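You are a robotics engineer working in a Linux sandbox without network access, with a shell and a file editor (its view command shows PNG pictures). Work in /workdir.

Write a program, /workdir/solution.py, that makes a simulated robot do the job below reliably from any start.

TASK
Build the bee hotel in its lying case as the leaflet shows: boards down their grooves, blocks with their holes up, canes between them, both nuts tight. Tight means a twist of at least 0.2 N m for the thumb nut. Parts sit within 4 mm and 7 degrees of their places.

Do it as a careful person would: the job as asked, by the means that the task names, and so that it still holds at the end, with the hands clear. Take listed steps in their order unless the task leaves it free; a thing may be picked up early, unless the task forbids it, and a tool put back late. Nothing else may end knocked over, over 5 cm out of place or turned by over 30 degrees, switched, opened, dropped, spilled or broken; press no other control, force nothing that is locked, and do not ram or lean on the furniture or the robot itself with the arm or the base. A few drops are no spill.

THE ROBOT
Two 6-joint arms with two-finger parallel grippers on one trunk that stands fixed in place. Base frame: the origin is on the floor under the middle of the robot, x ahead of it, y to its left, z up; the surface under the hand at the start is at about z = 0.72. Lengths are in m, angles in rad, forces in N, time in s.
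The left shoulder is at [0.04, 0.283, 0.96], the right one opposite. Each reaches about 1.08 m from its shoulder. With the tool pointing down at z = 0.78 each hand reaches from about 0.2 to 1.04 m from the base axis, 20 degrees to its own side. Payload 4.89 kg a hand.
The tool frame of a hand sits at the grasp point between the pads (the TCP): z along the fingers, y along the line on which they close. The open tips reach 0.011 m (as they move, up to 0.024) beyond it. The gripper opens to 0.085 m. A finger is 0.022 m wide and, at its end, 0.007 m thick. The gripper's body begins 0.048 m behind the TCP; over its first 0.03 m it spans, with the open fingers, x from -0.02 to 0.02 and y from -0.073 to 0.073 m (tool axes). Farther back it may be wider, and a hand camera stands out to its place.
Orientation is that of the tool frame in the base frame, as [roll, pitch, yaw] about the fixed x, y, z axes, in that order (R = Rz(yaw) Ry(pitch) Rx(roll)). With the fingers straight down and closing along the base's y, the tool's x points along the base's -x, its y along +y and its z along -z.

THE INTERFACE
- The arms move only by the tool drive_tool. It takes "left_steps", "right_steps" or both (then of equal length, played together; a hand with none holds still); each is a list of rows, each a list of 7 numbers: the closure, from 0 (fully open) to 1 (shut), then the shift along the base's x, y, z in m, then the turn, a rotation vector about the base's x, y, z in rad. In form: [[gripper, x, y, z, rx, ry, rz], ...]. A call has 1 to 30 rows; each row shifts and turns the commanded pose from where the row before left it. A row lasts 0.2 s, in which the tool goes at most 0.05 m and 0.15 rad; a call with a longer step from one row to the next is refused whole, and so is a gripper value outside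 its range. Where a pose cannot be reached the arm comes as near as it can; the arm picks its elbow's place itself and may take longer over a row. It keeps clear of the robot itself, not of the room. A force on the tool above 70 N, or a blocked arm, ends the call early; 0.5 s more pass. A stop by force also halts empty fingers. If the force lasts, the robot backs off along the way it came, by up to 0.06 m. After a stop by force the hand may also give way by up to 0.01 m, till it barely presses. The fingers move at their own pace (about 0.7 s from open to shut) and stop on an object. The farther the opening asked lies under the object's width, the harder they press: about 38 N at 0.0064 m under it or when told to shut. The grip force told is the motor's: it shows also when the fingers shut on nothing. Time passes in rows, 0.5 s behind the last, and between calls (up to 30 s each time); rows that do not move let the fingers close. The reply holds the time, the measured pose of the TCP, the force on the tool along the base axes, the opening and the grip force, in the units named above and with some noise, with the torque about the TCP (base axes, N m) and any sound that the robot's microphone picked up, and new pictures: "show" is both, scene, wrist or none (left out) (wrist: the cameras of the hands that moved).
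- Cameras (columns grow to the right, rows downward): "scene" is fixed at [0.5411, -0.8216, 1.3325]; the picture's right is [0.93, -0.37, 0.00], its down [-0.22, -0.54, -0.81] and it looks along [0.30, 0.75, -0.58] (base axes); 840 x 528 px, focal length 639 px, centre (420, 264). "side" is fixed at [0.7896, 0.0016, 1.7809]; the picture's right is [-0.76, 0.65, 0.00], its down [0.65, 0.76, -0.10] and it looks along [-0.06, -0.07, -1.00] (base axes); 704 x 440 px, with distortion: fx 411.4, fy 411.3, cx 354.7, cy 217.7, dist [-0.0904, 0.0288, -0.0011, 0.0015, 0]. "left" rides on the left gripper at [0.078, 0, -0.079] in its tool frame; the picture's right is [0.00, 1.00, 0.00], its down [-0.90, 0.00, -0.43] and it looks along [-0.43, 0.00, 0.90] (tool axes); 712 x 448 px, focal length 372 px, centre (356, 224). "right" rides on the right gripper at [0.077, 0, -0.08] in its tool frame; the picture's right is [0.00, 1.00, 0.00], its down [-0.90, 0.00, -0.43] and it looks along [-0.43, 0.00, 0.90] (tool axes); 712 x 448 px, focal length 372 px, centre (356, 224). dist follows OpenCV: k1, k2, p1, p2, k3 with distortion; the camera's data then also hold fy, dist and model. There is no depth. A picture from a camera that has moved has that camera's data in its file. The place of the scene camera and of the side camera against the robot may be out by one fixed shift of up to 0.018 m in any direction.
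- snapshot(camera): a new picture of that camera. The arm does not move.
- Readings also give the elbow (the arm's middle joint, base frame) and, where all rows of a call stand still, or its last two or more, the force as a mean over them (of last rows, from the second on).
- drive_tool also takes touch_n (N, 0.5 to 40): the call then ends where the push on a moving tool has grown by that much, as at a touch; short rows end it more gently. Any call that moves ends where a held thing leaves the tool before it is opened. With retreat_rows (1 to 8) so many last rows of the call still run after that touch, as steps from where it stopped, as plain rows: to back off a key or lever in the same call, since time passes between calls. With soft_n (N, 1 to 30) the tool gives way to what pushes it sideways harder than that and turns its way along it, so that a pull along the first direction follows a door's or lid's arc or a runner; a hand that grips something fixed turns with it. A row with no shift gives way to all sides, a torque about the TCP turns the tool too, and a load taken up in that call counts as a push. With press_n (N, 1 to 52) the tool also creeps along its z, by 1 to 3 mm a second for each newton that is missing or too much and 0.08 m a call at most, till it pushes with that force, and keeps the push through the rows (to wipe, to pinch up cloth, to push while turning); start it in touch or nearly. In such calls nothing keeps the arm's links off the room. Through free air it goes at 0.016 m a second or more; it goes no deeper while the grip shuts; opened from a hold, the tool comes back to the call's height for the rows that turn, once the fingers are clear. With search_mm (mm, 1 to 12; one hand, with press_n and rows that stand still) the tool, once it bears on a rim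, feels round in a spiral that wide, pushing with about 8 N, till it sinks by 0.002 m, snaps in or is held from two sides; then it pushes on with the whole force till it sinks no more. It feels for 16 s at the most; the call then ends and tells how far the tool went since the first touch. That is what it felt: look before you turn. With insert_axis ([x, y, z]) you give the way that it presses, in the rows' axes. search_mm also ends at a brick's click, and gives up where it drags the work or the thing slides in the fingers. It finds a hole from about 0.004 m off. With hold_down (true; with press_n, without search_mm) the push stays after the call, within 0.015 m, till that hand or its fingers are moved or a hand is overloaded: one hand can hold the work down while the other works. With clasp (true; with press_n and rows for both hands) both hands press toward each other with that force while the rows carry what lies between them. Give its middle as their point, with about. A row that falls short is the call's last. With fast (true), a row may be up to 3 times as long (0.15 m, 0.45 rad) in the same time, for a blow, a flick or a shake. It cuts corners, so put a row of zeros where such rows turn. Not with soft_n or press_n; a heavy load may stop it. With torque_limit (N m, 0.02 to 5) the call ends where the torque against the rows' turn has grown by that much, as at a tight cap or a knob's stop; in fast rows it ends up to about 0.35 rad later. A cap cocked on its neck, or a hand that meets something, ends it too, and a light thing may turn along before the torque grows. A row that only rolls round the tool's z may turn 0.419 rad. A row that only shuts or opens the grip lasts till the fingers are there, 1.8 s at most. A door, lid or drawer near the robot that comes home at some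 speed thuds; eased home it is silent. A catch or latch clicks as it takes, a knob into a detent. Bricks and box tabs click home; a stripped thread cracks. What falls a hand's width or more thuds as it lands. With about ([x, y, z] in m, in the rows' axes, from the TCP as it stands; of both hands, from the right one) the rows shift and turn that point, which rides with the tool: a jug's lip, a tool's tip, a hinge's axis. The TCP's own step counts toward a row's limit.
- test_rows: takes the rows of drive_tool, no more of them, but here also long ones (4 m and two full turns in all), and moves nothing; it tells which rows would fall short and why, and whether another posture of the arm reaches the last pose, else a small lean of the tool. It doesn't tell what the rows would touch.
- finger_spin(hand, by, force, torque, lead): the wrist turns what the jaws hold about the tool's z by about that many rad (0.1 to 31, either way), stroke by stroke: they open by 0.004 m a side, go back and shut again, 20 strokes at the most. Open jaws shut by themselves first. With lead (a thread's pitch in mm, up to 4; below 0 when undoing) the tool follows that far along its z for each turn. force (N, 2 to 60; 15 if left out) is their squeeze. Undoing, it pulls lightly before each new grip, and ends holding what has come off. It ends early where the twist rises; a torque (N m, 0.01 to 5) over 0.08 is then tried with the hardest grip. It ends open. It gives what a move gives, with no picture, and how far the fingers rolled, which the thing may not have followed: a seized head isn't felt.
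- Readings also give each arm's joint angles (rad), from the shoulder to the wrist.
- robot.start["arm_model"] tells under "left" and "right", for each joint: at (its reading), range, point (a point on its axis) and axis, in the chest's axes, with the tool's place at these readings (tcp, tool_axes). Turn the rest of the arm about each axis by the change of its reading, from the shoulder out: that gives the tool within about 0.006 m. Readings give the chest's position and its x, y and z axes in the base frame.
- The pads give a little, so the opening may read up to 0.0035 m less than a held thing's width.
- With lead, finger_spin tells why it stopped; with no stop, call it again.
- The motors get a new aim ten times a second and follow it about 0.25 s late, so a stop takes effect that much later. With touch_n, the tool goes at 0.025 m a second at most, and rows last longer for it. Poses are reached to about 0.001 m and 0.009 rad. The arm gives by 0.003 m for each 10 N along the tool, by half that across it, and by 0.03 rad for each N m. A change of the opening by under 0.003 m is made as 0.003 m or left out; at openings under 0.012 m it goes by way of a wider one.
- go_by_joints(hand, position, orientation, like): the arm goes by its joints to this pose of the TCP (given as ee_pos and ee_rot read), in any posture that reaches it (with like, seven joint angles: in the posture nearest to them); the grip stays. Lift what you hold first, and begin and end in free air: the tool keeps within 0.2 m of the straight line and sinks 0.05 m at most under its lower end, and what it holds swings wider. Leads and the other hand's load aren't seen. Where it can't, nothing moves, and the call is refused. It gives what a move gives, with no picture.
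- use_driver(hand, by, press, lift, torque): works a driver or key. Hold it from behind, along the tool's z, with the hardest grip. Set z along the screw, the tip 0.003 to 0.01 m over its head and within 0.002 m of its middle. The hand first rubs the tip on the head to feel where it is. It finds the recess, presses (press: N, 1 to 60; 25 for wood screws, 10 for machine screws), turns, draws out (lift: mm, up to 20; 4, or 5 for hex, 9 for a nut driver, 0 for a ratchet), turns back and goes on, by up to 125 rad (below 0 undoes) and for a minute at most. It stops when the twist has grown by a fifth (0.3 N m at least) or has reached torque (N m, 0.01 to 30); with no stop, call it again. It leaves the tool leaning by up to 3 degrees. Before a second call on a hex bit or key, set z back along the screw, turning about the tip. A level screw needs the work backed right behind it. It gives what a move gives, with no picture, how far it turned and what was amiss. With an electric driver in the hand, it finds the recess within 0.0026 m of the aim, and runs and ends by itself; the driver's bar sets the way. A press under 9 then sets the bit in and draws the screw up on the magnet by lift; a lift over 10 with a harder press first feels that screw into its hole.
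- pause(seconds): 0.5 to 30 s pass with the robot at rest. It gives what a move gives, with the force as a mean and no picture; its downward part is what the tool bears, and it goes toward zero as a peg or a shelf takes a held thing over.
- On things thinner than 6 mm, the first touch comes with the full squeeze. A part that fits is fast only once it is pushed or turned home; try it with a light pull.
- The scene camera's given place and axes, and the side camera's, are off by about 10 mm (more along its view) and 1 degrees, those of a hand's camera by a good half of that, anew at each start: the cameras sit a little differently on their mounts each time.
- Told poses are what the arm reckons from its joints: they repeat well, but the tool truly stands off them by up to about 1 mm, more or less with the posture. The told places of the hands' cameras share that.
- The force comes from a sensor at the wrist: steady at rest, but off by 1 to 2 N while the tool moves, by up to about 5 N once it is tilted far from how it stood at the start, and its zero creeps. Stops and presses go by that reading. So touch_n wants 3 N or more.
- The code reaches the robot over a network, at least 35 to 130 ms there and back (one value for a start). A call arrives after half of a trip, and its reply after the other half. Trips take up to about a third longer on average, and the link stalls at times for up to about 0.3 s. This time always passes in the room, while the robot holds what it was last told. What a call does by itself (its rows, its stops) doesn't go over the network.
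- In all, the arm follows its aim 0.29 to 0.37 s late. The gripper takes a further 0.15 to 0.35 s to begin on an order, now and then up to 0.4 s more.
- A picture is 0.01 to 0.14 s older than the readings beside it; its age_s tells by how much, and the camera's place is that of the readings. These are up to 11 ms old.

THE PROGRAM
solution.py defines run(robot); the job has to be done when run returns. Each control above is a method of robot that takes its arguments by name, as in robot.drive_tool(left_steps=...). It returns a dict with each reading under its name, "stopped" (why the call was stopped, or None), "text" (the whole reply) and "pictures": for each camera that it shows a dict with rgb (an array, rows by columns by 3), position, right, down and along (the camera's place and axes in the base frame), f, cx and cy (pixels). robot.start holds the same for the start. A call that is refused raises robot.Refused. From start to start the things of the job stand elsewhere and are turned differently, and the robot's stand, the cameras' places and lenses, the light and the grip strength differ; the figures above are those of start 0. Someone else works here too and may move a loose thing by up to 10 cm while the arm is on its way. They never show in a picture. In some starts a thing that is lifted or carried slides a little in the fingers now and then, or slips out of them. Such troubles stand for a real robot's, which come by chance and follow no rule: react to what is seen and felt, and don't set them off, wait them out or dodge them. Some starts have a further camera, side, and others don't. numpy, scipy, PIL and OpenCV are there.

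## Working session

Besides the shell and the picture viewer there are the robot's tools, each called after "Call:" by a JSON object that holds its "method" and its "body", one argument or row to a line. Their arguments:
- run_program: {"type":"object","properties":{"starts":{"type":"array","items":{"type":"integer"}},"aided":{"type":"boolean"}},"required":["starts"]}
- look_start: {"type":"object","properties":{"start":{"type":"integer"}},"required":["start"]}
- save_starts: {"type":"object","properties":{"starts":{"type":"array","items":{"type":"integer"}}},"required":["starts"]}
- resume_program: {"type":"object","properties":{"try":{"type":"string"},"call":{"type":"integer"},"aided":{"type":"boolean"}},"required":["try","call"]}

Start 0 reads:
t: 0.0
left_ee_pos: [0.5735, 0.21, 1.0115]
left_ee_rot: [-3.141, -0.002, -3.141]
left_force: [0.0, 0.0, 0.0]
left_wrist_torque: [0.0, 0.0, 0.0]
left_finger_gap: 0.0853
left_grip_force: 0.0
left_joint angles: [0.145, 0.159, 0.0, 1.738, 1.897, 1.571, 0.145]
left_elbow: [0.1262, 0.4028, 1.3799]
right_ee_pos: [0.574, -0.2778, 1.0343]
right_ee_rot: [3.141, 0.0, -3.141]
right_force: [0.0, 0.0, 0.0]
right_wrist_torque: [0.0, 0.0, 0.0]
right_finger_gap: 0.0853
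right_grip_force: 0.0
right_joint angles: [0.016, 0.093, 0.0, 1.754, 1.847, 1.571, 0.016]
right_elbow: [0.0991, -0.4121, 1.383]
chest position: [-0.0, -0.0001, 0.96]
chest axes: [[1.0, -0.0002, 0.0], [0.0002, 1.0, 0.0], [0.0, 0.0, 1.0]]
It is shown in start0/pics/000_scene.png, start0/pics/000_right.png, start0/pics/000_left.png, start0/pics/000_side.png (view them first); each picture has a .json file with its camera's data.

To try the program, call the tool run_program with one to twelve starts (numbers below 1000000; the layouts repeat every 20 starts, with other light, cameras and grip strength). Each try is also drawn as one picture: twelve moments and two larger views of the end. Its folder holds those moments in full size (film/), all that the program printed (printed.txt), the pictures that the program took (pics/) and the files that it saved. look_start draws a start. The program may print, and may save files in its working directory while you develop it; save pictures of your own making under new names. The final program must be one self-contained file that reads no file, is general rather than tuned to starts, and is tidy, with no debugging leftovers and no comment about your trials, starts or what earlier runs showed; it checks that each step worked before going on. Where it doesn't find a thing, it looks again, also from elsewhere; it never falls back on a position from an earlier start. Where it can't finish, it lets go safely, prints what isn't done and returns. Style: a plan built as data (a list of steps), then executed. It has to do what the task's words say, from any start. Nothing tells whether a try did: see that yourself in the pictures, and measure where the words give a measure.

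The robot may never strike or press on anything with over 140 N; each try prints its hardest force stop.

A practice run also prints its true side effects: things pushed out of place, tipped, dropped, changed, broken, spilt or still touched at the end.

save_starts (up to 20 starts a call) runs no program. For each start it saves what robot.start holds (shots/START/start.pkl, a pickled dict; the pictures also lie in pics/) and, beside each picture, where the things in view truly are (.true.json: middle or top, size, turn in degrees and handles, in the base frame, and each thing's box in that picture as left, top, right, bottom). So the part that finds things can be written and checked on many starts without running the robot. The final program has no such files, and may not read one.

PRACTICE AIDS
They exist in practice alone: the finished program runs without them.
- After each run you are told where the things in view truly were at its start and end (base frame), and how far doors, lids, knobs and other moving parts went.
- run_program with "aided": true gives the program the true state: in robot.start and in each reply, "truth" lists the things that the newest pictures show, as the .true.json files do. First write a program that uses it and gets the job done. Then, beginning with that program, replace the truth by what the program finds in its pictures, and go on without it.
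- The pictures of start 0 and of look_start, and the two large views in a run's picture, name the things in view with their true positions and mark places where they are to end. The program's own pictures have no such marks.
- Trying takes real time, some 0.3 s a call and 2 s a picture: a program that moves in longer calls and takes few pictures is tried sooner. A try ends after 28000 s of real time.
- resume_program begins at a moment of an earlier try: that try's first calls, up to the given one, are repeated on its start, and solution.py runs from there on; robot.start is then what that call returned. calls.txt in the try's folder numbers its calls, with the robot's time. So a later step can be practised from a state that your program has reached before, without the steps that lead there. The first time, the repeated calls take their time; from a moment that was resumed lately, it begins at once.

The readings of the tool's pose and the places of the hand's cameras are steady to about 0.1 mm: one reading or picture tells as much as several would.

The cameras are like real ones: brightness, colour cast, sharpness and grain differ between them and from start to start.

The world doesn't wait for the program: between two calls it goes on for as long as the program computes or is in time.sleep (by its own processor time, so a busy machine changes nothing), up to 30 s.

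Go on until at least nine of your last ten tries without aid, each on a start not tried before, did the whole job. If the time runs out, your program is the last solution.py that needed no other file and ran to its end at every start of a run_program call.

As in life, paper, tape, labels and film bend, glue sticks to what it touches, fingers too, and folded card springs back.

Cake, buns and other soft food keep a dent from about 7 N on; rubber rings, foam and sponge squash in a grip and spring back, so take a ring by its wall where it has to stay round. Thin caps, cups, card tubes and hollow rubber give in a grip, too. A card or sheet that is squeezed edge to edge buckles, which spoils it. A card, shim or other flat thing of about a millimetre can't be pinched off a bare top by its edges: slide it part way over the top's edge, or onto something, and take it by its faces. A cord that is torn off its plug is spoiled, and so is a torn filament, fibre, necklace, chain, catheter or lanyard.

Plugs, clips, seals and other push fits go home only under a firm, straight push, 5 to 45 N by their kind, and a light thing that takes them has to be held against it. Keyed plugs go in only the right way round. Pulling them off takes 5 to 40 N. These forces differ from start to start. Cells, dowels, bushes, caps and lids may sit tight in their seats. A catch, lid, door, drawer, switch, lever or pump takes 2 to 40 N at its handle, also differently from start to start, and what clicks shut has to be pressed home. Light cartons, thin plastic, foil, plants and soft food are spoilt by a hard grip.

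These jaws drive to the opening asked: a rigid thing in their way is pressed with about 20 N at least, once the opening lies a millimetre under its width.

```bash
cd /workdir; ls -laR . | head -50; for f in start0/pics/*.json; do echo $f; cat $f; echo; done; nproc; free -g; python3 -c "import cv2, scipy, numpy; print(cv2.__version__, scipy.__version__, numpy.__version__)"; pip list 2>/dev/null
```

```text
.:
total 16
drwxr-xr-x  4 agent agent 4096 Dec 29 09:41 .
drwxr-xr-x 22 root  root  4096 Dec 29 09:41 ..
drwxr-xr-x  2 agent agent 4096 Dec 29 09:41 pics
drwxr-xr-x  3 agent agent 4096 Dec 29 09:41 start0

./pics:
total 8
drwxr-xr-x 2 agent agent 4096 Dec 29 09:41 .
drwxr-xr-x 4 agent agent 4096 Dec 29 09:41 ..

./start0:
total 12
drwxr-xr-x 3 agent agent 4096 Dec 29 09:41 .
drwxr-xr-x 4 agent agent 4096 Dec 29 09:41 ..
drwxr-xr-x 2 agent agent 4096 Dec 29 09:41 pics

./start0/pics:
total 2060
drwxr-xr-x 2 agent agent   4096 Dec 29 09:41 .
drwxr-xr-x 3 agent agent   4096 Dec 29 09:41 ..
-rw-r--r-- 1 agent agent    197 Jan  1  1970 000_left.json
-rw-r--r-- 1 agent agent 484301 Jan  1  1970 000_left.png
-rw-r--r-- 1 agent agent    196 Jan  1  1970 000_right.json
-rw-r--r-- 1 agent agent 435127 Jan  1  1970 000_right.png
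-rw-r--r-- 1 agent agent    199 Jan  1  1970 000_scene.json
-rw-r--r-- 1 agent agent 661757 Jan  1  1970 000_scene.png
-rw-r--r-- 1 agent agent    277 Jan  1  1970 000_side.json
-rw-r--r-- 1 agent agent 494497 Jan  1  1970 000_side.png
start0/pics/000_left.json
{"position": [0.4966, 0.2099, 1.0919], "right": [0.0007, 1.0, -0.0009], "down": [0.9034, -0.0003, 0.4287], "along": [0.4287, -0.0012, -0.9034], "f": 371.6, "cx": 356.0, "cy": 224.0, "age_s": 0.101}
start0/pics/000_right.json
{"position": [0.4961, -0.2785, 1.1143], "right": [0.0012, 1.0, -0.0012], "down": [0.903, -0.0005, 0.4299], "along": [0.4299, -0.0015, -0.903], "f": 371.6, "cx": 356.0, "cy": 224.0, "age_s": 0.116}
start0/pics/000_scene.json
{"position": [0.5411, -0.8216, 1.3325], "right": [0.9282, -0.3721, 0.0], "down": [-0.2166, -0.5403, -0.8131], "along": [0.3026, 0.7547, -0.5822], "f": 638.6, "cx": 420.0, "cy": 264.0, "age_s": 0.099}
start0/pics/000_side.json
{"position": [0.7896, 0.0016, 1.7809], "right": [-0.7595, 0.6506, 0.0], "down": [0.6475, 0.7559, -0.0972], "along": [-0.0632, -0.0738, -0.9953], "f": 411.4, "cx": 354.7, "cy": 217.7, "fy": 411.3, "dist": [-0.0904, 0.0288, -0.0011, 0.0015, 0], "model": "radial", "age_s": 0.098}
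2
               total        used        free      shared  buff/cache   available
Mem:               3           0           3           0           0           3
Swap:              0           0           0
4.12.0 1.16.1 2.3.5
```

View /workdir/start0/pics/000_scene.png

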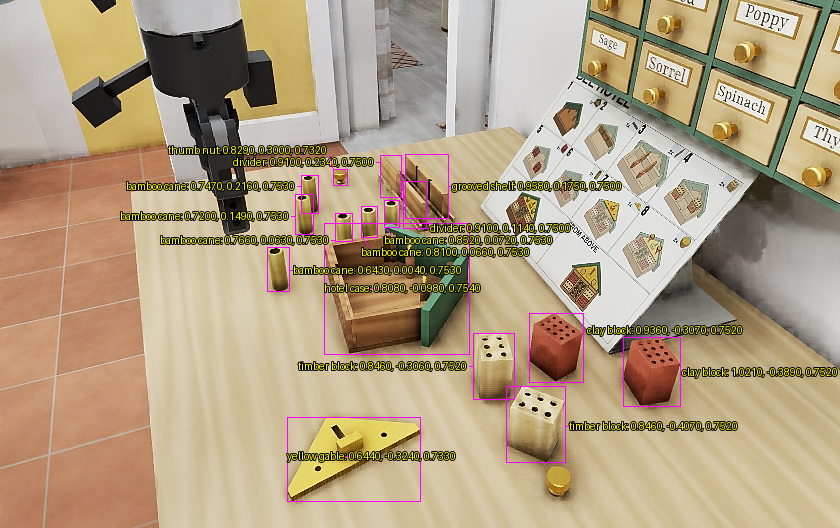

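View /workdir/start0/pics/000_right.png

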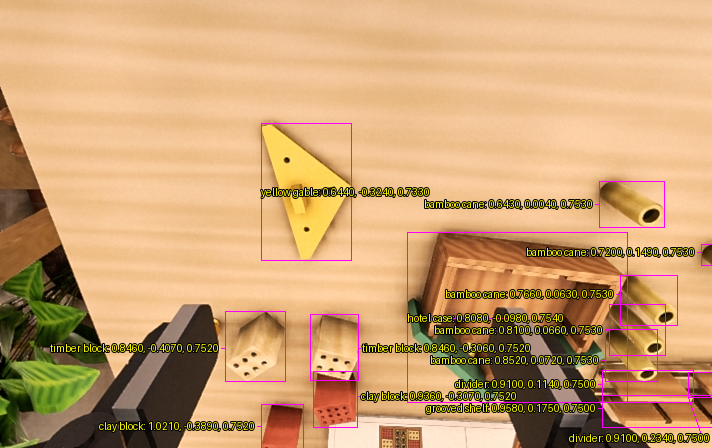

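View /workdir/start0/pics/000_left.png

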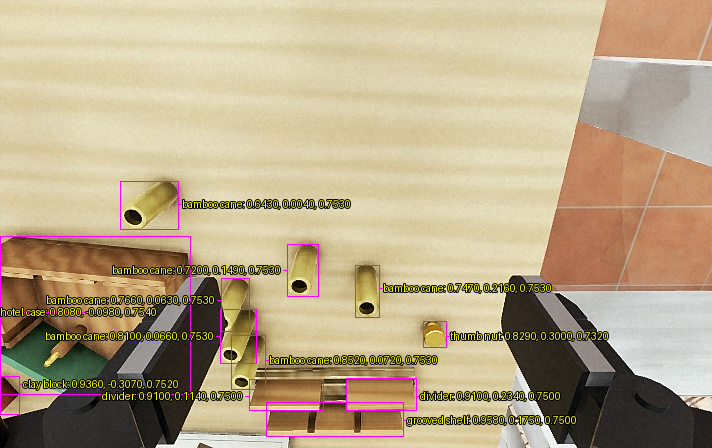

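View /workdir/start0/pics/000_side.png

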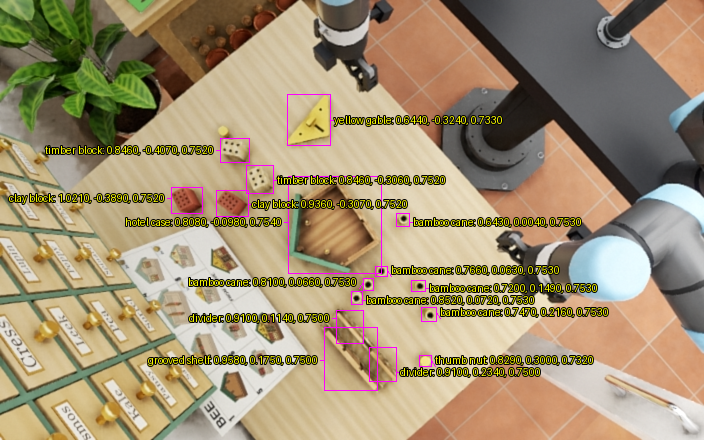

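Call:
{"method": "save_starts", "body": {
  "starts": [0,1,2,3,4,5,6,7,8,9,10,11,12,13,14,15,16,17,18,19]
}}

```text
shots/0: start.pkl, pics/000_scene.true.json, pics/000_right.true.json, pics/000_left.true.json, pics/000_side.true.json
shots/1: start.pkl, pics/000_scene.true.json, pics/000_right.true.json, pics/000_left.true.json, pics/000_side.true.json
shots/2: start.pkl, pics/000_scene.true.json, pics/000_right.true.json, pics/000_left.true.json, pics/000_side.true.json
shots/3: start.pkl, pics/000_scene.true.json, pics/000_right.true.json, pics/000_left.true.json, pics/000_side.true.json
shots/4: start.pkl, pics/000_scene.true.json, pics/000_right.true.json, pics/000_left.true.json, pics/000_side.true.json
shots/5: start.pkl, pics/000_scene.true.json, pics/000_right.true.json, pics/000_left.true.json, pics/000_side.true.json
shots/6: start.pkl, pics/000_scene.true.json, pics/000_right.true.json, pics/000_left.true.json, pics/000_side.true.json
shots/7: start.pkl, pics/000_scene.true.json, pics/000_right.true.json, pics/000_left.true.json, pics/000_side.true.json
shots/8: start.pkl, pics/000_scene.true.json, pics/000_right.true.json, pics/000_left.true.json, pics/000_side.true.json
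shots/9: start.pkl, pics/000_scene.true.json, pics/000_right.true.json, pics/000_left.true.json, pics/000_side.true.json
shots/10: start.pkl, pics/000_scene.true.json, pics/000_right.true.json, pics/000_left.true.json, pics/000_side.true.json
shots/11: start.pkl, pics/000_scene.true.json, pics/000_right.true.json, pics/000_left.true.json, pics/000_side.true.json
shots/12: start.pkl, pics/000_scene.true.json, pics/000_right.true.json, pics/000_left.true.json, pics/000_side.true.json
shots/13: start.pkl, pics/000_scene.true.json, pics/000_right.true.json, pics/000_left.true.json, pics/000_side.true.json
shots/14: start.pkl, pics/000_scene.true.json, pics/000_right.true.json, pics/000_left.true.json, pics/000_side.true.json
shots/15: start.pkl, pics/000_scene.true.json, pics/000_right.true.json, pics/000_left.true.json, pics/000_side.true.json
shots/16: start.pkl, pics/000_scene.true.json, pics/000_right.true.json, pics/000_left.true.json, pics/000_side.true.json
shots/17: start.pkl, pics/000_scene.true.json, pics/000_right.true.json, pics/000_left.true.json, pics/000_side.true.json
shots/18: start.pkl, pics/000_scene.true.json, pics/000_right.true.json, pics/000_left.true.json, pics/000_side.true.json
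shots/19: start.pkl, pics/000_scene.true.json, pics/000_right.true.json, pics/000_left.true.json, pics/000_side.true.json
```

```bash
cd /workdir; mkdir -p dev view; cat > dev/common.py <<'E'
import pickle, json, glob, numpy as np, cv2
from PIL import Image
def start(s): return pickle.load(open(f'/workdir/shots/{s}/start.pkl','rb'))
def truth(s):
    out=[]
    for f in glob.glob(f'/workdir/shots/{s}/pics/*.true.json'):
        for t in json.load(open(f))['things']:
            if not any(o['name']==t['name'] and np.allclose(o['centre'],t['centre'],atol=.002) for o in out): out.append(t)
    return sorted(out,key=lambda t:t['name'])
def save(name,img): Image.fromarray(np.clip(img,0,255).astype(np.uint8)).save('/workdir/view/'+name)
def grid(ims,cols):
    h=max(i.shape[0] for i in ims); w=max(i.shape[1] for i in ims)
    rows=(len(ims)+cols-1)//cols
    g=np.zeros((rows*h,cols*w,3),np.uint8)
    for k,i in enumerate(ims):
        if i.ndim==2: i=np.dstack([i]*3)
        g[k//cols*h:k//cols*h+i.shape[0],k%cols*w:k%cols*w+i.shape[1]]=i
    return g
E
cd dev; python3 -c "
from common import *
for s in range(20):
    d=start(s)
    print(s,list(d['pictures']), d['left_ee_pos'],d['right_ee_pos'],d['chest position'], np.round(d['pictures']['scene']['position'],2), round(d['pictures']['scene']['f']))
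    if s<6:
      for t in truth(s): print('   ',t['name'],t['centre'],t['size'],t['yaw'],t['foot_top_z'], {k:v for k,v in t.items() if k not in ('name','centre','size','yaw','foot_top_z','box','tilt')})
save('a.png',grid([start(s)['pictures']['scene']['rgb'] for s in range(0,6)],2))
r=start(0)['pictures']['scene']['rgb']
save('b.png',cv2.resize(r[60:360,470:770],None,fx=4,fy=4,interpolation=cv2.INTER_CUBIC))
"
```

```text
0 ['scene', 'right', 'left', 'side'] [0.5735, 0.21, 1.0115] [0.574, -0.2778, 1.0343] [-0.0, -0.0001, 0.96] [ 0.54 -0.82  1.33] 639
    bamboo cane [0.643, 0.004, 0.753] [0.025, 0.025, 0.066] -87.0 [0.72, 0.786] {}
    bamboo cane [0.766, 0.063, 0.753] [0.025, 0.025, 0.066] -82.0 [0.72, 0.786] {}
    bamboo cane [0.852, 0.072, 0.753] [0.025, 0.025, 0.066] 174.0 [0.72, 0.786] {}
    bamboo cane [0.81, 0.066, 0.753] [0.025, 0.025, 0.066] -89.0 [0.72, 0.786] {}
    bamboo cane [0.72, 0.149, 0.753] [0.025, 0.025, 0.066] -77.0 [0.72, 0.786] {}
    bamboo cane [0.747, 0.216, 0.753] [0.025, 0.025, 0.066] -101.0 [0.72, 0.786] {}
    clay block [0.936, -0.307, 0.752] [0.05, 0.038, 0.064] -76.0 [0.72, 0.784] {}
    clay block [1.021, -0.389, 0.752] [0.05, 0.038, 0.064] -101.0 [0.72, 0.784] {}
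    divider [0.91, 0.234, 0.75] [0.088, 0.008, 0.05] -90.0 [0.725, 0.775] {}
    divider [0.91, 0.114, 0.75] [0.088, 0.008, 0.05] -90.0 [0.725, 0.775] {}
    grooved shelf [0.958, 0.175, 0.75] [0.178, 0.012, 0.05] -90.0 [0.725, 0.775] {}
    hotel case [0.808, -0.098, 0.754] [0.231, 0.202, 0.068] -97.0 [0.72, 0.788] {}
    thumb nut [0.829, 0.3, 0.732] [0.026, 0.026, 0.024] -75.0 [0.72, 0.744] {}
    timber block [0.846, -0.306, 0.752] [0.05, 0.038, 0.064] -108.0 [0.72, 0.784] {}
    timber block [0.846, -0.407, 0.752] [0.05, 0.038, 0.064] -52.0 [0.72, 0.784] {}
    yellow gable [0.644, -0.324, 0.733] [0.162, 0.078, 0.026] 11.0 [0.72, 0.746] {}
1 ['scene', 'right', 'left', 'side'] [0.5269, 0.1917, 1.0281] [0.6966, -0.3143, 1.0065] [-0.0, -0.0001, 0.9601] [ 0.27 -0.72  1.37] 693
    bamboo cane [0.697, 0.034, 0.753] [0.025, 0.025, 0.066] -123.0 [0.72, 0.786] {}
    bamboo cane [0.785, 0.07, 0.753] [0.025, 0.025, 0.066] -97.0 [0.72, 0.786] {}
    bamboo cane [0.622, 0.03, 0.753] [0.025, 0.025, 0.066] -74.0 [0.72, 0.786] {}
    bamboo cane [0.872, 0.17, 0.753] [0.025, 0.025, 0.066] 16.0 [0.72, 0.786] {}
    bamboo cane [0.77, 0.143, 0.753] [0.025, 0.025, 0.066] -73.0 [0.72, 0.786] {}
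    bamboo cane [0.69, 0.159, 0.753] [0.025, 0.025, 0.066] -110.0 [0.72, 0.786] {}
    clay block [0.932, -0.31, 0.752] [0.05, 0.038, 0.064] 4.0 [0.72, 0.784] {}
    clay block [0.931, -0.423, 0.752] [0.05, 0.038, 0.064] -105.0 [0.72, 0.784] {}
    divider [0.956, 0.211, 0.75] [0.088, 0.008, 0.05] -86.0 [0.725, 0.775] {}
    divider [0.964, 0.092, 0.75] [0.088, 0.008, 0.05] -86.0 [0.725, 0.775] {}
    grooved shelf [1.008, 0.155, 0.75] [0.178, 0.012, 0.05] -86.0 [0.725, 0.775] {}
    hotel case [0.849, -0.111, 0.754] [0.231, 0.202, 0.068] -93.0 [0.72, 0.788] {}
    thumb nut [0.949, 0.31, 0.732] [0.026, 0.026, 0.024] -91.0 [0.72, 0.744] {}
    timber block [0.839, -0.304, 0.752] [0.05, 0.038, 0.064] 57.0 [0.72, 0.784] {}
    timber block [0.851, -0.401, 0.752] [0.05, 0.038, 0.064] -123.0 [0.72, 0.784] {}
    yellow gable [0.639, -0.413, 0.733] [0.162, 0.078, 0.026] 122.0 [0.72, 0.746] {}
2 ['scene', 'right', 'left', 'side'] [0.6734, 0.2807, 1.0252] [0.5034, -0.2474, 1.0811] [0.0001, -0.0, 0.96] [ 0.33 -0.73  1.46] 658
    bamboo cane [0.642, 0.025, 0.753] [0.025, 0.025, 0.066] -57.0 [0.72, 0.786] {}
    bamboo cane [0.71, 0.084, 0.753] [0.025, 0.025, 0.066] -119.0 [0.72, 0.786] {}
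    bamboo cane [0.809, 0.115, 0.753] [0.025, 0.025, 0.066] -170.0 [0.72, 0.786] {}
    bamboo cane [0.83, 0.03, 0.753] [0.025, 0.025, 0.066] -124.0 [0.72, 0.786] {}
    bamboo cane [0.585, 0.122, 0.753] [0.025, 0.025, 0.066] -102.0 [0.72, 0.786] {}
    bamboo cane [0.646, 0.107, 0.753] [0.025, 0.025, 0.066] -90.0 [0.72, 0.786] {}
    clay block [0.877, -0.298, 0.752] [0.05, 0.038, 0.064] -94.0 [0.72, 0.784] {}
    clay block [0.894, -0.407, 0.752] [0.05, 0.038, 0.064] -107.0 [0.72, 0.784] {}
    divider [0.884, 0.251, 0.75] [0.088, 0.008, 0.05] -96.0 [0.725, 0.775] {}
    divider [0.871, 0.132, 0.75] [0.088, 0.008, 0.05] -96.0 [0.725, 0.775] {}
    grooved shelf [0.925, 0.186, 0.75] [0.178, 0.012, 0.05] -96.0 [0.725, 0.775] {}
    hotel case [0.792, -0.129, 0.754] [0.231, 0.202, 0.068] -94.0 [0.72, 0.788] {}
    thumb nut [0.76, 0.264, 0.732] [0.026, 0.026, 0.024] -72.0 [0.72, 0.744] {}
    timber block [0.813, -0.313, 0.752] [0.05, 0.038, 0.064] -72.0 [0.72, 0.784] {}
    timber block [0.749, -0.382, 0.752] [0.05, 0.038, 0.064] -97.0 [0.72, 0.784] {}
    yellow gable [0.511, -0.278, 0.733] [0.162, 0.078, 0.026] 62.0 [0.72, 0.746] {}
3 ['scene', 'right', 'left', 'side'] [0.5801, 0.2587, 1.0481] [0.615, -0.2027, 1.0628] [0.0001, -0.0002, 0.96] [ 0.97 -0.6   1.56] 487
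    bamboo cane [0.634, 0.077, 0.753] [0.025, 0.025, 0.066] -63.0 [0.72, 0.786] {}
    bamboo cane [0.722, 0.087, 0.753] [0.025, 0.025, 0.066] -96.0 [0.72, 0.786] {}
    bamboo cane [0.582, 0.118, 0.753] [0.025, 0.025, 0.066] -78.0 [0.72, 0.786] {}
    bamboo cane [0.706, 0.133, 0.753] [0.025, 0.025, 0.066] -76.0 [0.72, 0.786] {}
    bamboo cane [0.671, 0.242, 0.753] [0.025, 0.025, 0.066] -105.0 [0.72, 0.786] {}
    bamboo cane [0.717, 0.178, 0.753] [0.025, 0.025, 0.066] -86.0 [0.72, 0.786] {}
    clay block [0.844, -0.224, 0.752] [0.05, 0.038, 0.064] -102.0 [0.72, 0.784] {}
    clay block [0.848, -0.303, 0.752] [0.05, 0.038, 0.064] 103.0 [0.72, 0.784] {}
    divider [0.768, 0.208, 0.75] [0.088, 0.008, 0.05] -90.0 [0.725, 0.775] {}
    divider [0.767, 0.088, 0.75] [0.088, 0.008, 0.05] -90.0 [0.725, 0.775] {}
    grooved shelf [0.815, 0.148, 0.75] [0.178, 0.012, 0.05] -90.0 [0.725, 0.775] {}
    hotel case [0.688, -0.105, 0.754] [0.231, 0.202, 0.068] -88.0 [0.72, 0.788] {}
    thumb nut [0.815, 0.322, 0.732] [0.026, 0.026, 0.024] -109.0 [0.72, 0.744] {}
    timber block [0.769, -0.274, 0.752] [0.05, 0.038, 0.064] -37.0 [0.72, 0.784] {}
    timber block [0.828, -0.393, 0.752] [0.05, 0.038, 0.064] -134.0 [0.72, 0.784] {}
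    yellow gable [0.606, -0.328, 0.733] [0.162, 0.078, 0.026] -81.0 [0.72, 0.746] {}
4 ['scene', 'right', 'left', 'side'] [0.528, 0.1884, 1.0356] [0.6899, -0.3927, 1.0208] [0.0, -0.0002, 0.96] [ 0.15 -0.73  1.42] 716
    bamboo cane [0.689, -0.002, 0.753] [0.025, 0.025, 0.066] -106.0 [0.72, 0.786] {}
    bamboo cane [0.767, -0.003, 0.753] [0.025, 0.025, 0.066] 48.0 [0.72, 0.786] {}
    bamboo cane [0.695, 0.095, 0.753] [0.025, 0.025, 0.066] -115.0 [0.72, 0.786] {}
    bamboo cane [0.759, 0.092, 0.753] [0.025, 0.025, 0.066] -142.0 [0.72, 0.786] {}
    bamboo cane [0.606, 0.087, 0.753] [0.025, 0.025, 0.066] -126.0 [0.72, 0.786] {}
    bamboo cane [0.646, 0.154, 0.753] [0.025, 0.025, 0.066] -72.0 [0.72, 0.786] {}
    clay block [0.923, -0.337, 0.752] [0.05, 0.038, 0.064] -102.0 [0.72, 0.784] {}
    clay block [0.899, -0.481, 0.752] [0.05, 0.038, 0.064] 116.0 [0.72, 0.784] {}
    divider [0.862, 0.125, 0.75] [0.088, 0.008, 0.05] -74.0 [0.725, 0.775] {}
    divider [0.896, 0.01, 0.75] [0.088, 0.008, 0.05] -74.0 [0.725, 0.775] {}
    grooved shelf [0.925, 0.081, 0.75] [0.178, 0.012, 0.05] -74.0 [0.725, 0.775] {}
    hotel case [0.722, -0.184, 0.754] [0.231, 0.202, 0.068] -86.0 [0.72, 0.788] {}
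    thumb nut [0.768, 0.238, 0.732] [0.026, 0.026, 0.024] 81.0 [0.72, 0.744] {}
    timber block [0.928, -0.235, 0.752] [0.05, 0.038, 0.064] -48.0 [0.72, 0.784] {}
    timber block [0.794, -0.49, 0.752] [0.05, 0.038, 0.064] -90.0 [0.72, 0.784] {}
    yellow gable [0.653, -0.572, 0.733] [0.162, 0.078, 0.026] -159.0 [0.72, 0.746] {}
5 ['scene', 'right', 'left', 'side'] [0.5264, 0.2917, 1.0114] [0.6151, -0.2572, 1.0515] [-0.0001, -0.0, 0.96] [ 0.28 -0.71  1.37] 613
    bamboo cane [0.585, 0.029, 0.753] [0.025, 0.025, 0.066] -103.0 [0.72, 0.786] {}
    bamboo cane [0.686, 0.131, 0.753] [0.025, 0.025, 0.066] -92.0 [0.72, 0.786] {}
    bamboo cane [0.587, 0.144, 0.753] [0.025, 0.025, 0.066] -81.0 [0.72, 0.786] {}
    bamboo cane [0.785, 0.166, 0.753] [0.025, 0.025, 0.066] -107.0 [0.72, 0.786] {}
    bamboo cane [0.691, 0.213, 0.753] [0.025, 0.025, 0.066] 9.0 [0.72, 0.786] {}
    bamboo cane [0.763, 0.279, 0.753] [0.025, 0.025, 0.066] -79.0 [0.72, 0.786] {}
    clay block [0.902, -0.246, 0.752] [0.05, 0.038, 0.064] -109.0 [0.72, 0.784] {}
    clay block [0.884, -0.337, 0.752] [0.05, 0.038, 0.064] -122.0 [0.72, 0.784] {}
    divider [0.844, 0.261, 0.75] [0.088, 0.008, 0.05] -86.0 [0.725, 0.775] {}
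    divider [0.853, 0.141, 0.75] [0.088, 0.008, 0.05] -86.0 [0.725, 0.775] {}
    grooved shelf [0.896, 0.205, 0.75] [0.178, 0.012, 0.05] -86.0 [0.725, 0.775] {}
    hotel case [0.759, -0.067, 0.754] [0.231, 0.202, 0.068] -80.0 [0.72, 0.788] {}
    thumb nut [0.696, 0.336, 0.732] [0.026, 0.026, 0.024] -102.0 [0.72, 0.744] {}
    timber block [0.778, -0.252, 0.752] [0.05, 0.038, 0.064] -60.0 [0.72, 0.784] {}
    timber block [0.792, -0.347, 0.752] [0.05, 0.038, 0.064] -72.0 [0.72, 0.784] {}
    yellow gable [0.639, -0.318, 0.733] [0.162, 0.078, 0.026] -8.0 [0.72, 0.746] {}
6 ['scene', 'right', 'left', 'side'] [0.6614, 0.3417, 0.9993] [0.5222, -0.2031, 1.0001] [0.0, 0.0001, 0.9601] [ 1.05 -0.94  1.7 ] 724
7 ['scene', 'right', 'left', 'side'] [0.62, 0.2873, 1.0094] [0.5937, -0.1913, 1.0181] [0.0002, -0.0, 0.9599] [ 0.56 -0.71  1.53] 624
8 ['scene', 'right', 'left', 'side'] [0.572, 0.2968, 0.975] [0.6769, -0.2617, 1.0205] [0.0001, -0.0001, 0.9601] [ 0.89 -0.64  1.62] 471
9 ['scene', 'right', 'left', 'side'] [0.537, 0.1613, 1.0619] [0.6542, -0.4065, 1.0682] [-0.0, -0.0002, 0.9598] [ 0.54 -0.93  1.36] 608
10 ['scene', 'right', 'left', 'side'] [0.6406, 0.3816, 0.9755] [0.5249, -0.1969, 1.0495] [0.0, -0.0, 0.96] [ 1.05 -0.51  1.63] 518
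11 ['scene', 'right', 'left', 'side'] [0.5917, 0.3, 1.0469] [0.6837, -0.3082, 1.0587] [-0.0001, -0.0001, 0.9598] [ 0.81 -0.55  1.62] 541
12 ['scene', 'right', 'left', 'side'] [0.5866, 0.2084, 0.989] [0.5093, -0.235, 1.0475] [-0.0, -0.0001, 0.96] [ 0.94 -0.56  1.67] 478
13 ['scene', 'right', 'left', 'side'] [0.5901, 0.2329, 1.0242] [0.6249, -0.2541, 1.0786] [-0.0001, 0.0001, 0.96] [ 0.82 -0.8   1.6 ] 542
14 ['scene', 'right', 'left', 'side'] [0.6698, 0.2574, 1.0541] [0.6579, -0.2666, 1.0757] [-0.0, -0.0, 0.9598] [ 0.47 -0.94  1.36] 584
15 ['scene', 'right', 'left', 'side'] [0.6868, 0.3121, 1.0484] [0.5346, -0.1694, 1.0693] [0.0001, -0.0, 0.9602] [ 0.05 -0.91  1.57] 725
16 ['scene', 'right', 'left', 'side'] [0.6163, 0.26, 1.0162] [0.5784, -0.2384, 1.0421] [0.0001, 0.0001, 0.9601] [ 0.14 -0.75  1.46] 703
17 ['scene', 'right', 'left', 'side'] [0.5321, 0.1762, 1.0345] [0.5188, -0.2112, 1.0613] [0.0, 0.0001, 0.9599] [ 0.56 -0.7   1.56] 556
18 ['scene', 'right', 'left', 'side'] [0.6884, 0.3013, 1.0193] [0.5844, -0.2566, 1.0497] [-0.0, 0.0, 0.96] [0.23 0.28 1.55] 725
19 ['scene', 'right', 'left', 'side'] [0.6673, 0.2486, 1.0006] [0.6334, -0.3327, 1.0189] [-0.0001, -0.0001, 0.96] [ 1.01 -0.92  1.81] 709
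```

View /workdir/view/a.png

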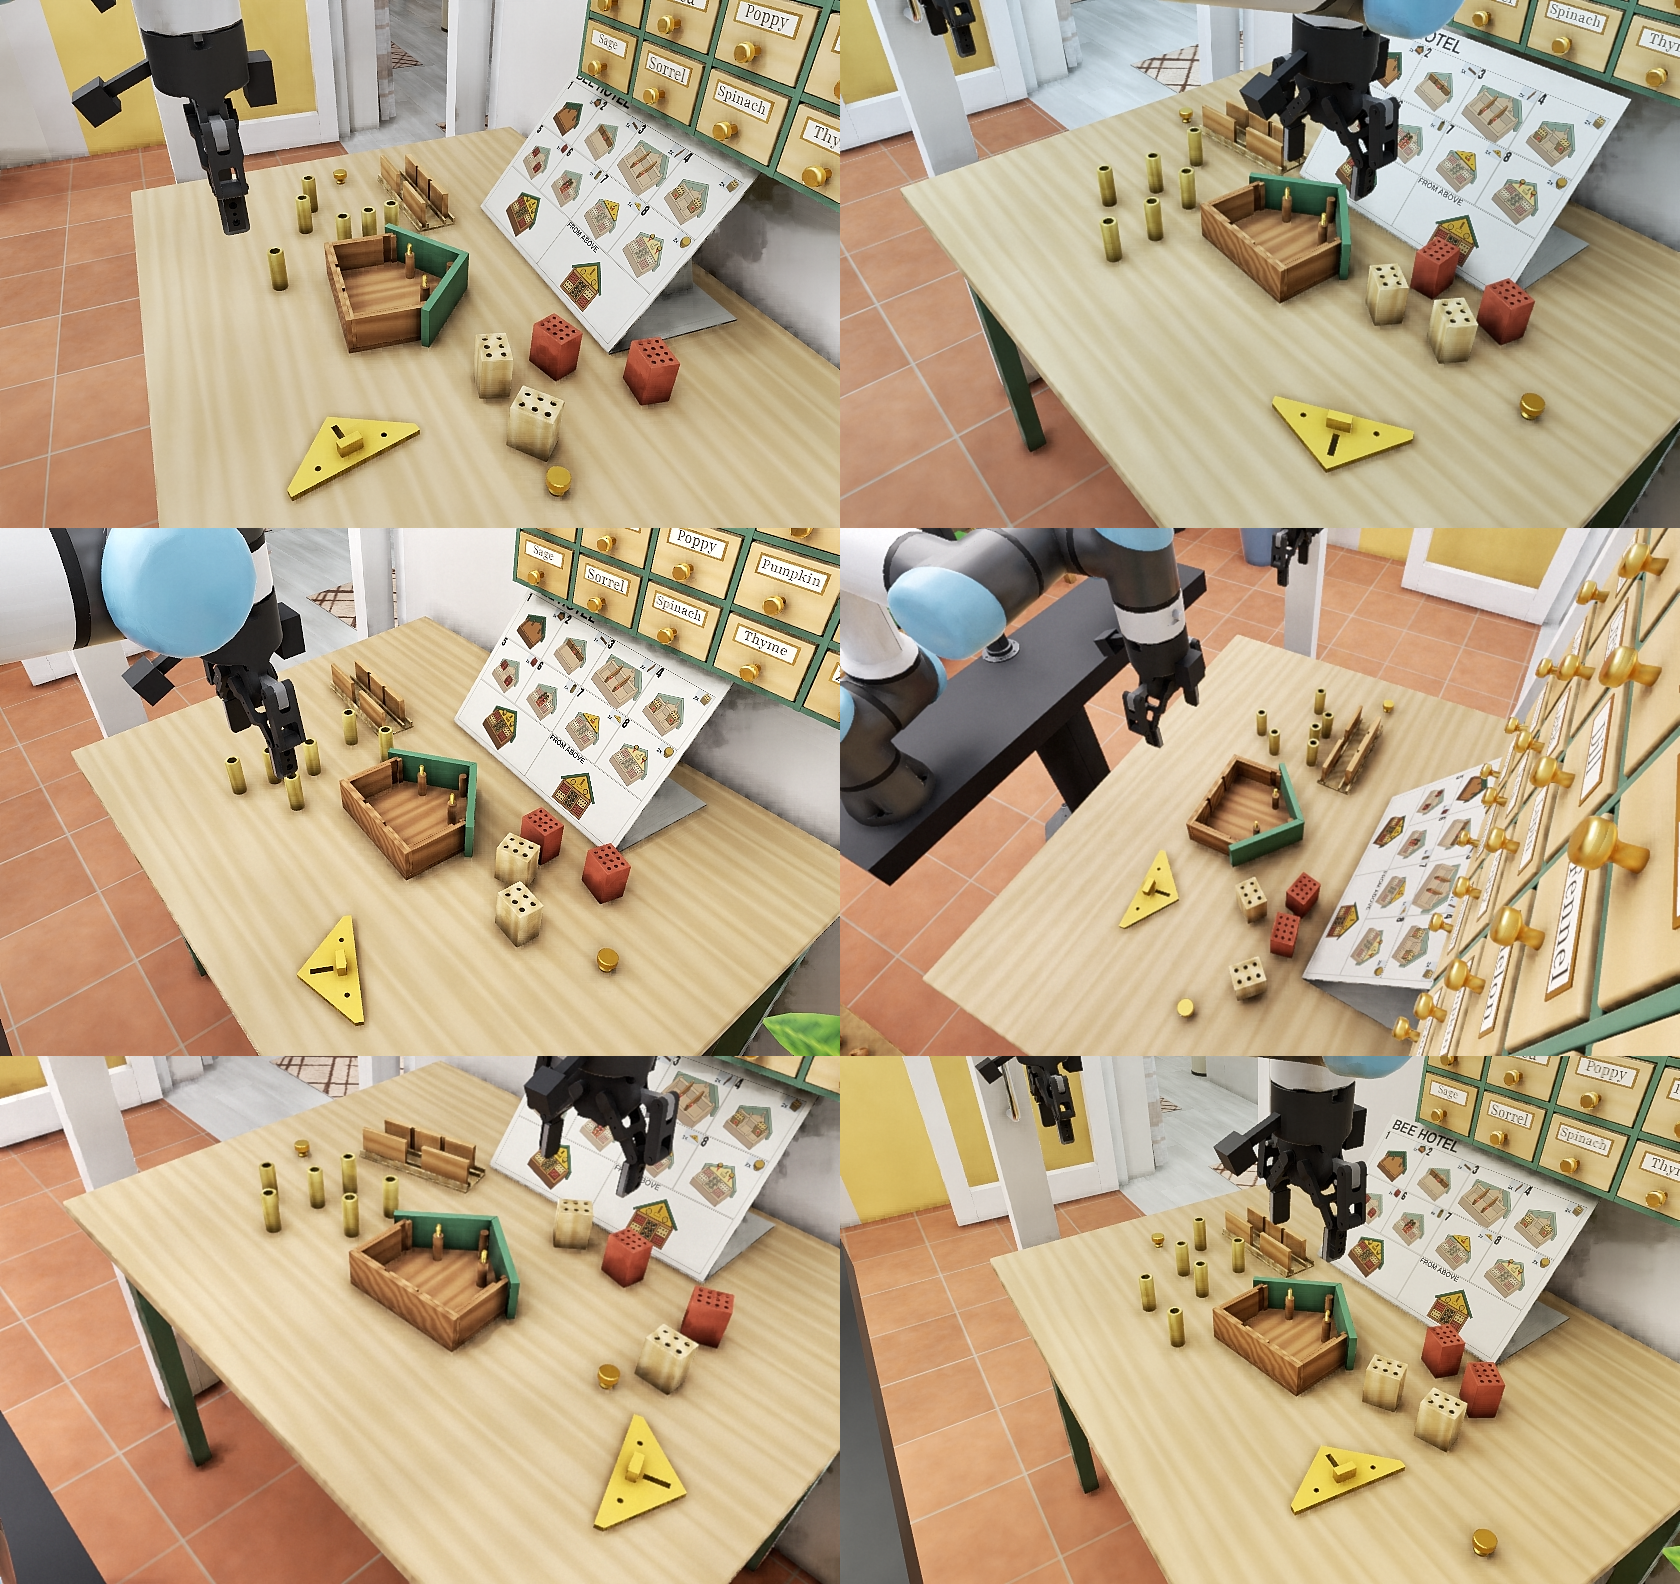

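View /workdir/view/b.png

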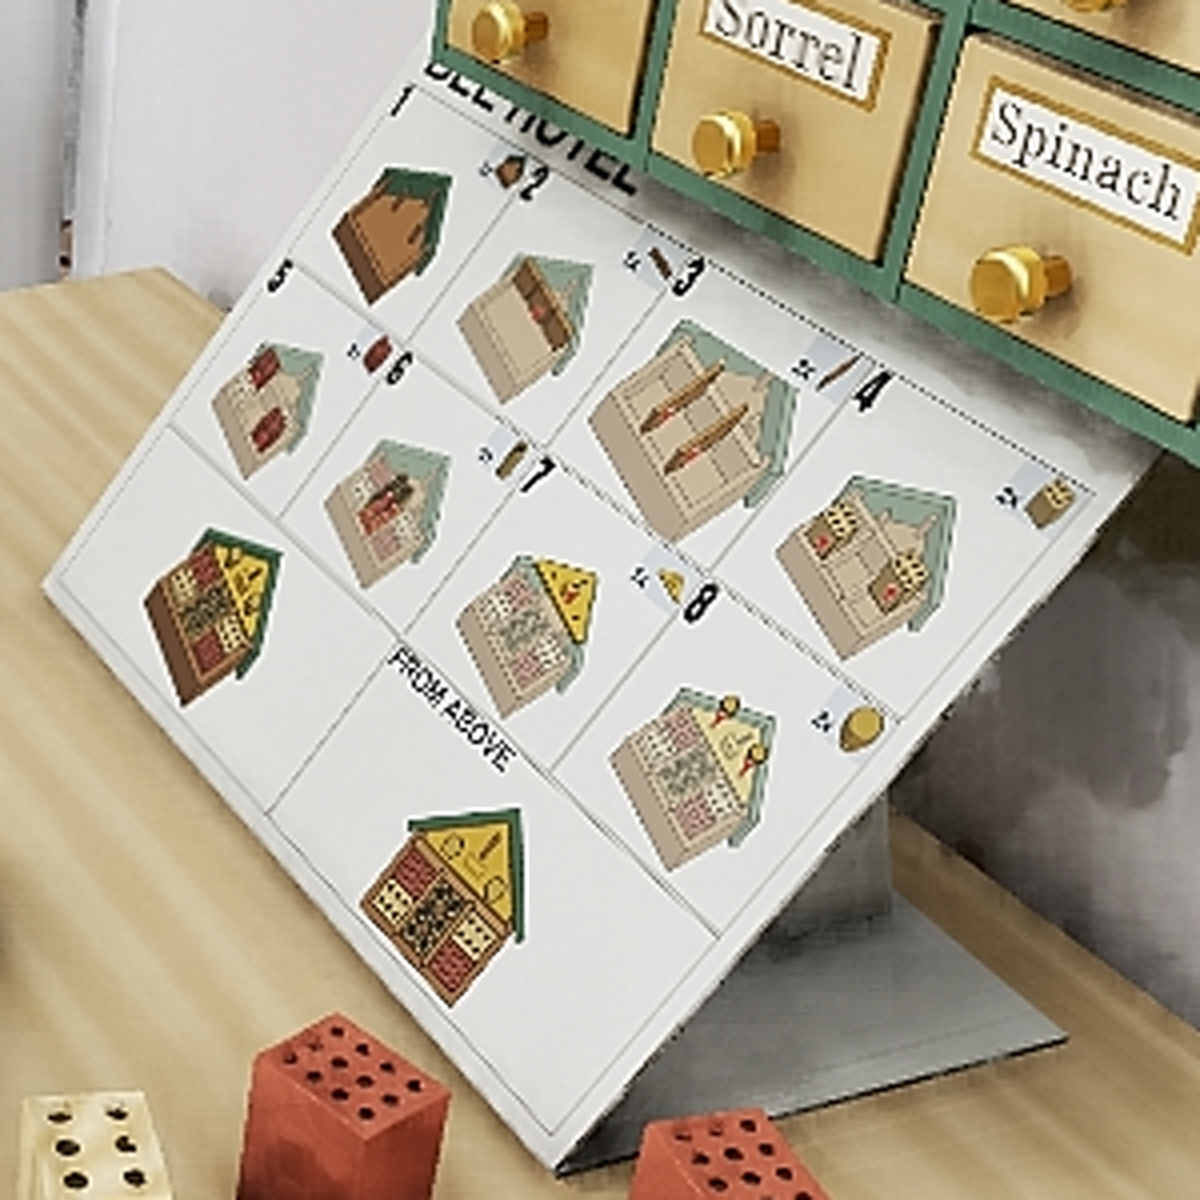

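```bash
cd /workdir/dev; python3 -c "
from common import *
save('a.png',grid([cv2.resize(start(s)['pictures']['scene']['rgb'],None,fx=.6,fy=.6,interpolation=cv2.INTER_AREA) for s in range(6,20)],4))
save('b.png',grid([cv2.resize(start(s)['pictures']['side']['rgb'],None,fx=.7,fy=.7,interpolation=cv2.INTER_AREA) for s in range(0,20)],4))
import collections
R=collections.defaultdict(list)
for s in range(20):
    for t in truth(s): R[t['name']].append(t['centre']+[t['yaw']]+t['size'])
for k,v in R.items(): print(k,len(v),np.min(v,0),np.max(v,0))
"
```

```text
bamboo cane 120 [ 5.82e-01 -6.50e-02  7.53e-01 -1.70e+02  2.50e-02  2.50e-02  6.60e-02] [8.78e-01 2.79e-01 7.53e-01 1.76e+02 2.50e-02 2.50e-02 6.60e-02]
clay block 40 [ 8.25e-01 -4.81e-01  7.52e-01 -1.24e+02  5.00e-02  3.80e-02  6.40e-02] [ 1.021e+00 -2.190e-01  7.520e-01  1.240e+02  5.000e-02  3.800e-02
  6.400e-02]
divider 40 [ 7.67e-01  1.00e-02  7.50e-01 -1.01e+02  8.80e-02  8.00e-03  5.00e-02] [ 9.64e-01  2.93e-01  7.50e-01 -7.40e+01  8.80e-02  8.00e-03  5.00e-02]
grooved shelf 20 [ 8.15e-01  8.10e-02  7.50e-01 -1.01e+02  1.78e-01  1.20e-02  5.00e-02] [ 1.008e+00  2.300e-01  7.500e-01 -7.400e+01  1.780e-01  1.200e-02
  5.000e-02]
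hotel case 20 [ 6.88e-01 -1.84e-01  7.54e-01 -1.79e+02  2.31e-01  2.02e-01  6.80e-02] [ 8.49e-01 -4.40e-02  7.54e-01  8.70e+01  2.31e-01  2.02e-01  6.80e-02]
thumb nut 20 [ 6.57e-01  2.38e-01  7.32e-01 -1.47e+02  2.60e-02  2.60e-02  2.40e-02] [9.49e-01 3.80e-01 7.32e-01 1.35e+02 2.60e-02 2.60e-02 2.40e-02]
timber block 40 [ 7.05e-01 -4.90e-01  7.52e-01 -1.34e+02  5.00e-02  3.80e-02  6.40e-02] [ 9.28e-01 -2.24e-01  7.52e-01  1.65e+02  5.00e-02  3.80e-02  6.40e-02]
yellow gable 20 [ 4.99e-01 -5.72e-01  7.33e-01 -1.79e+02  1.62e-01  7.80e-02  2.60e-02] [ 9.26e-01 -1.61e-01  7.33e-01  1.27e+02  1.62e-01  7.80e-02  2.60e-02]
```

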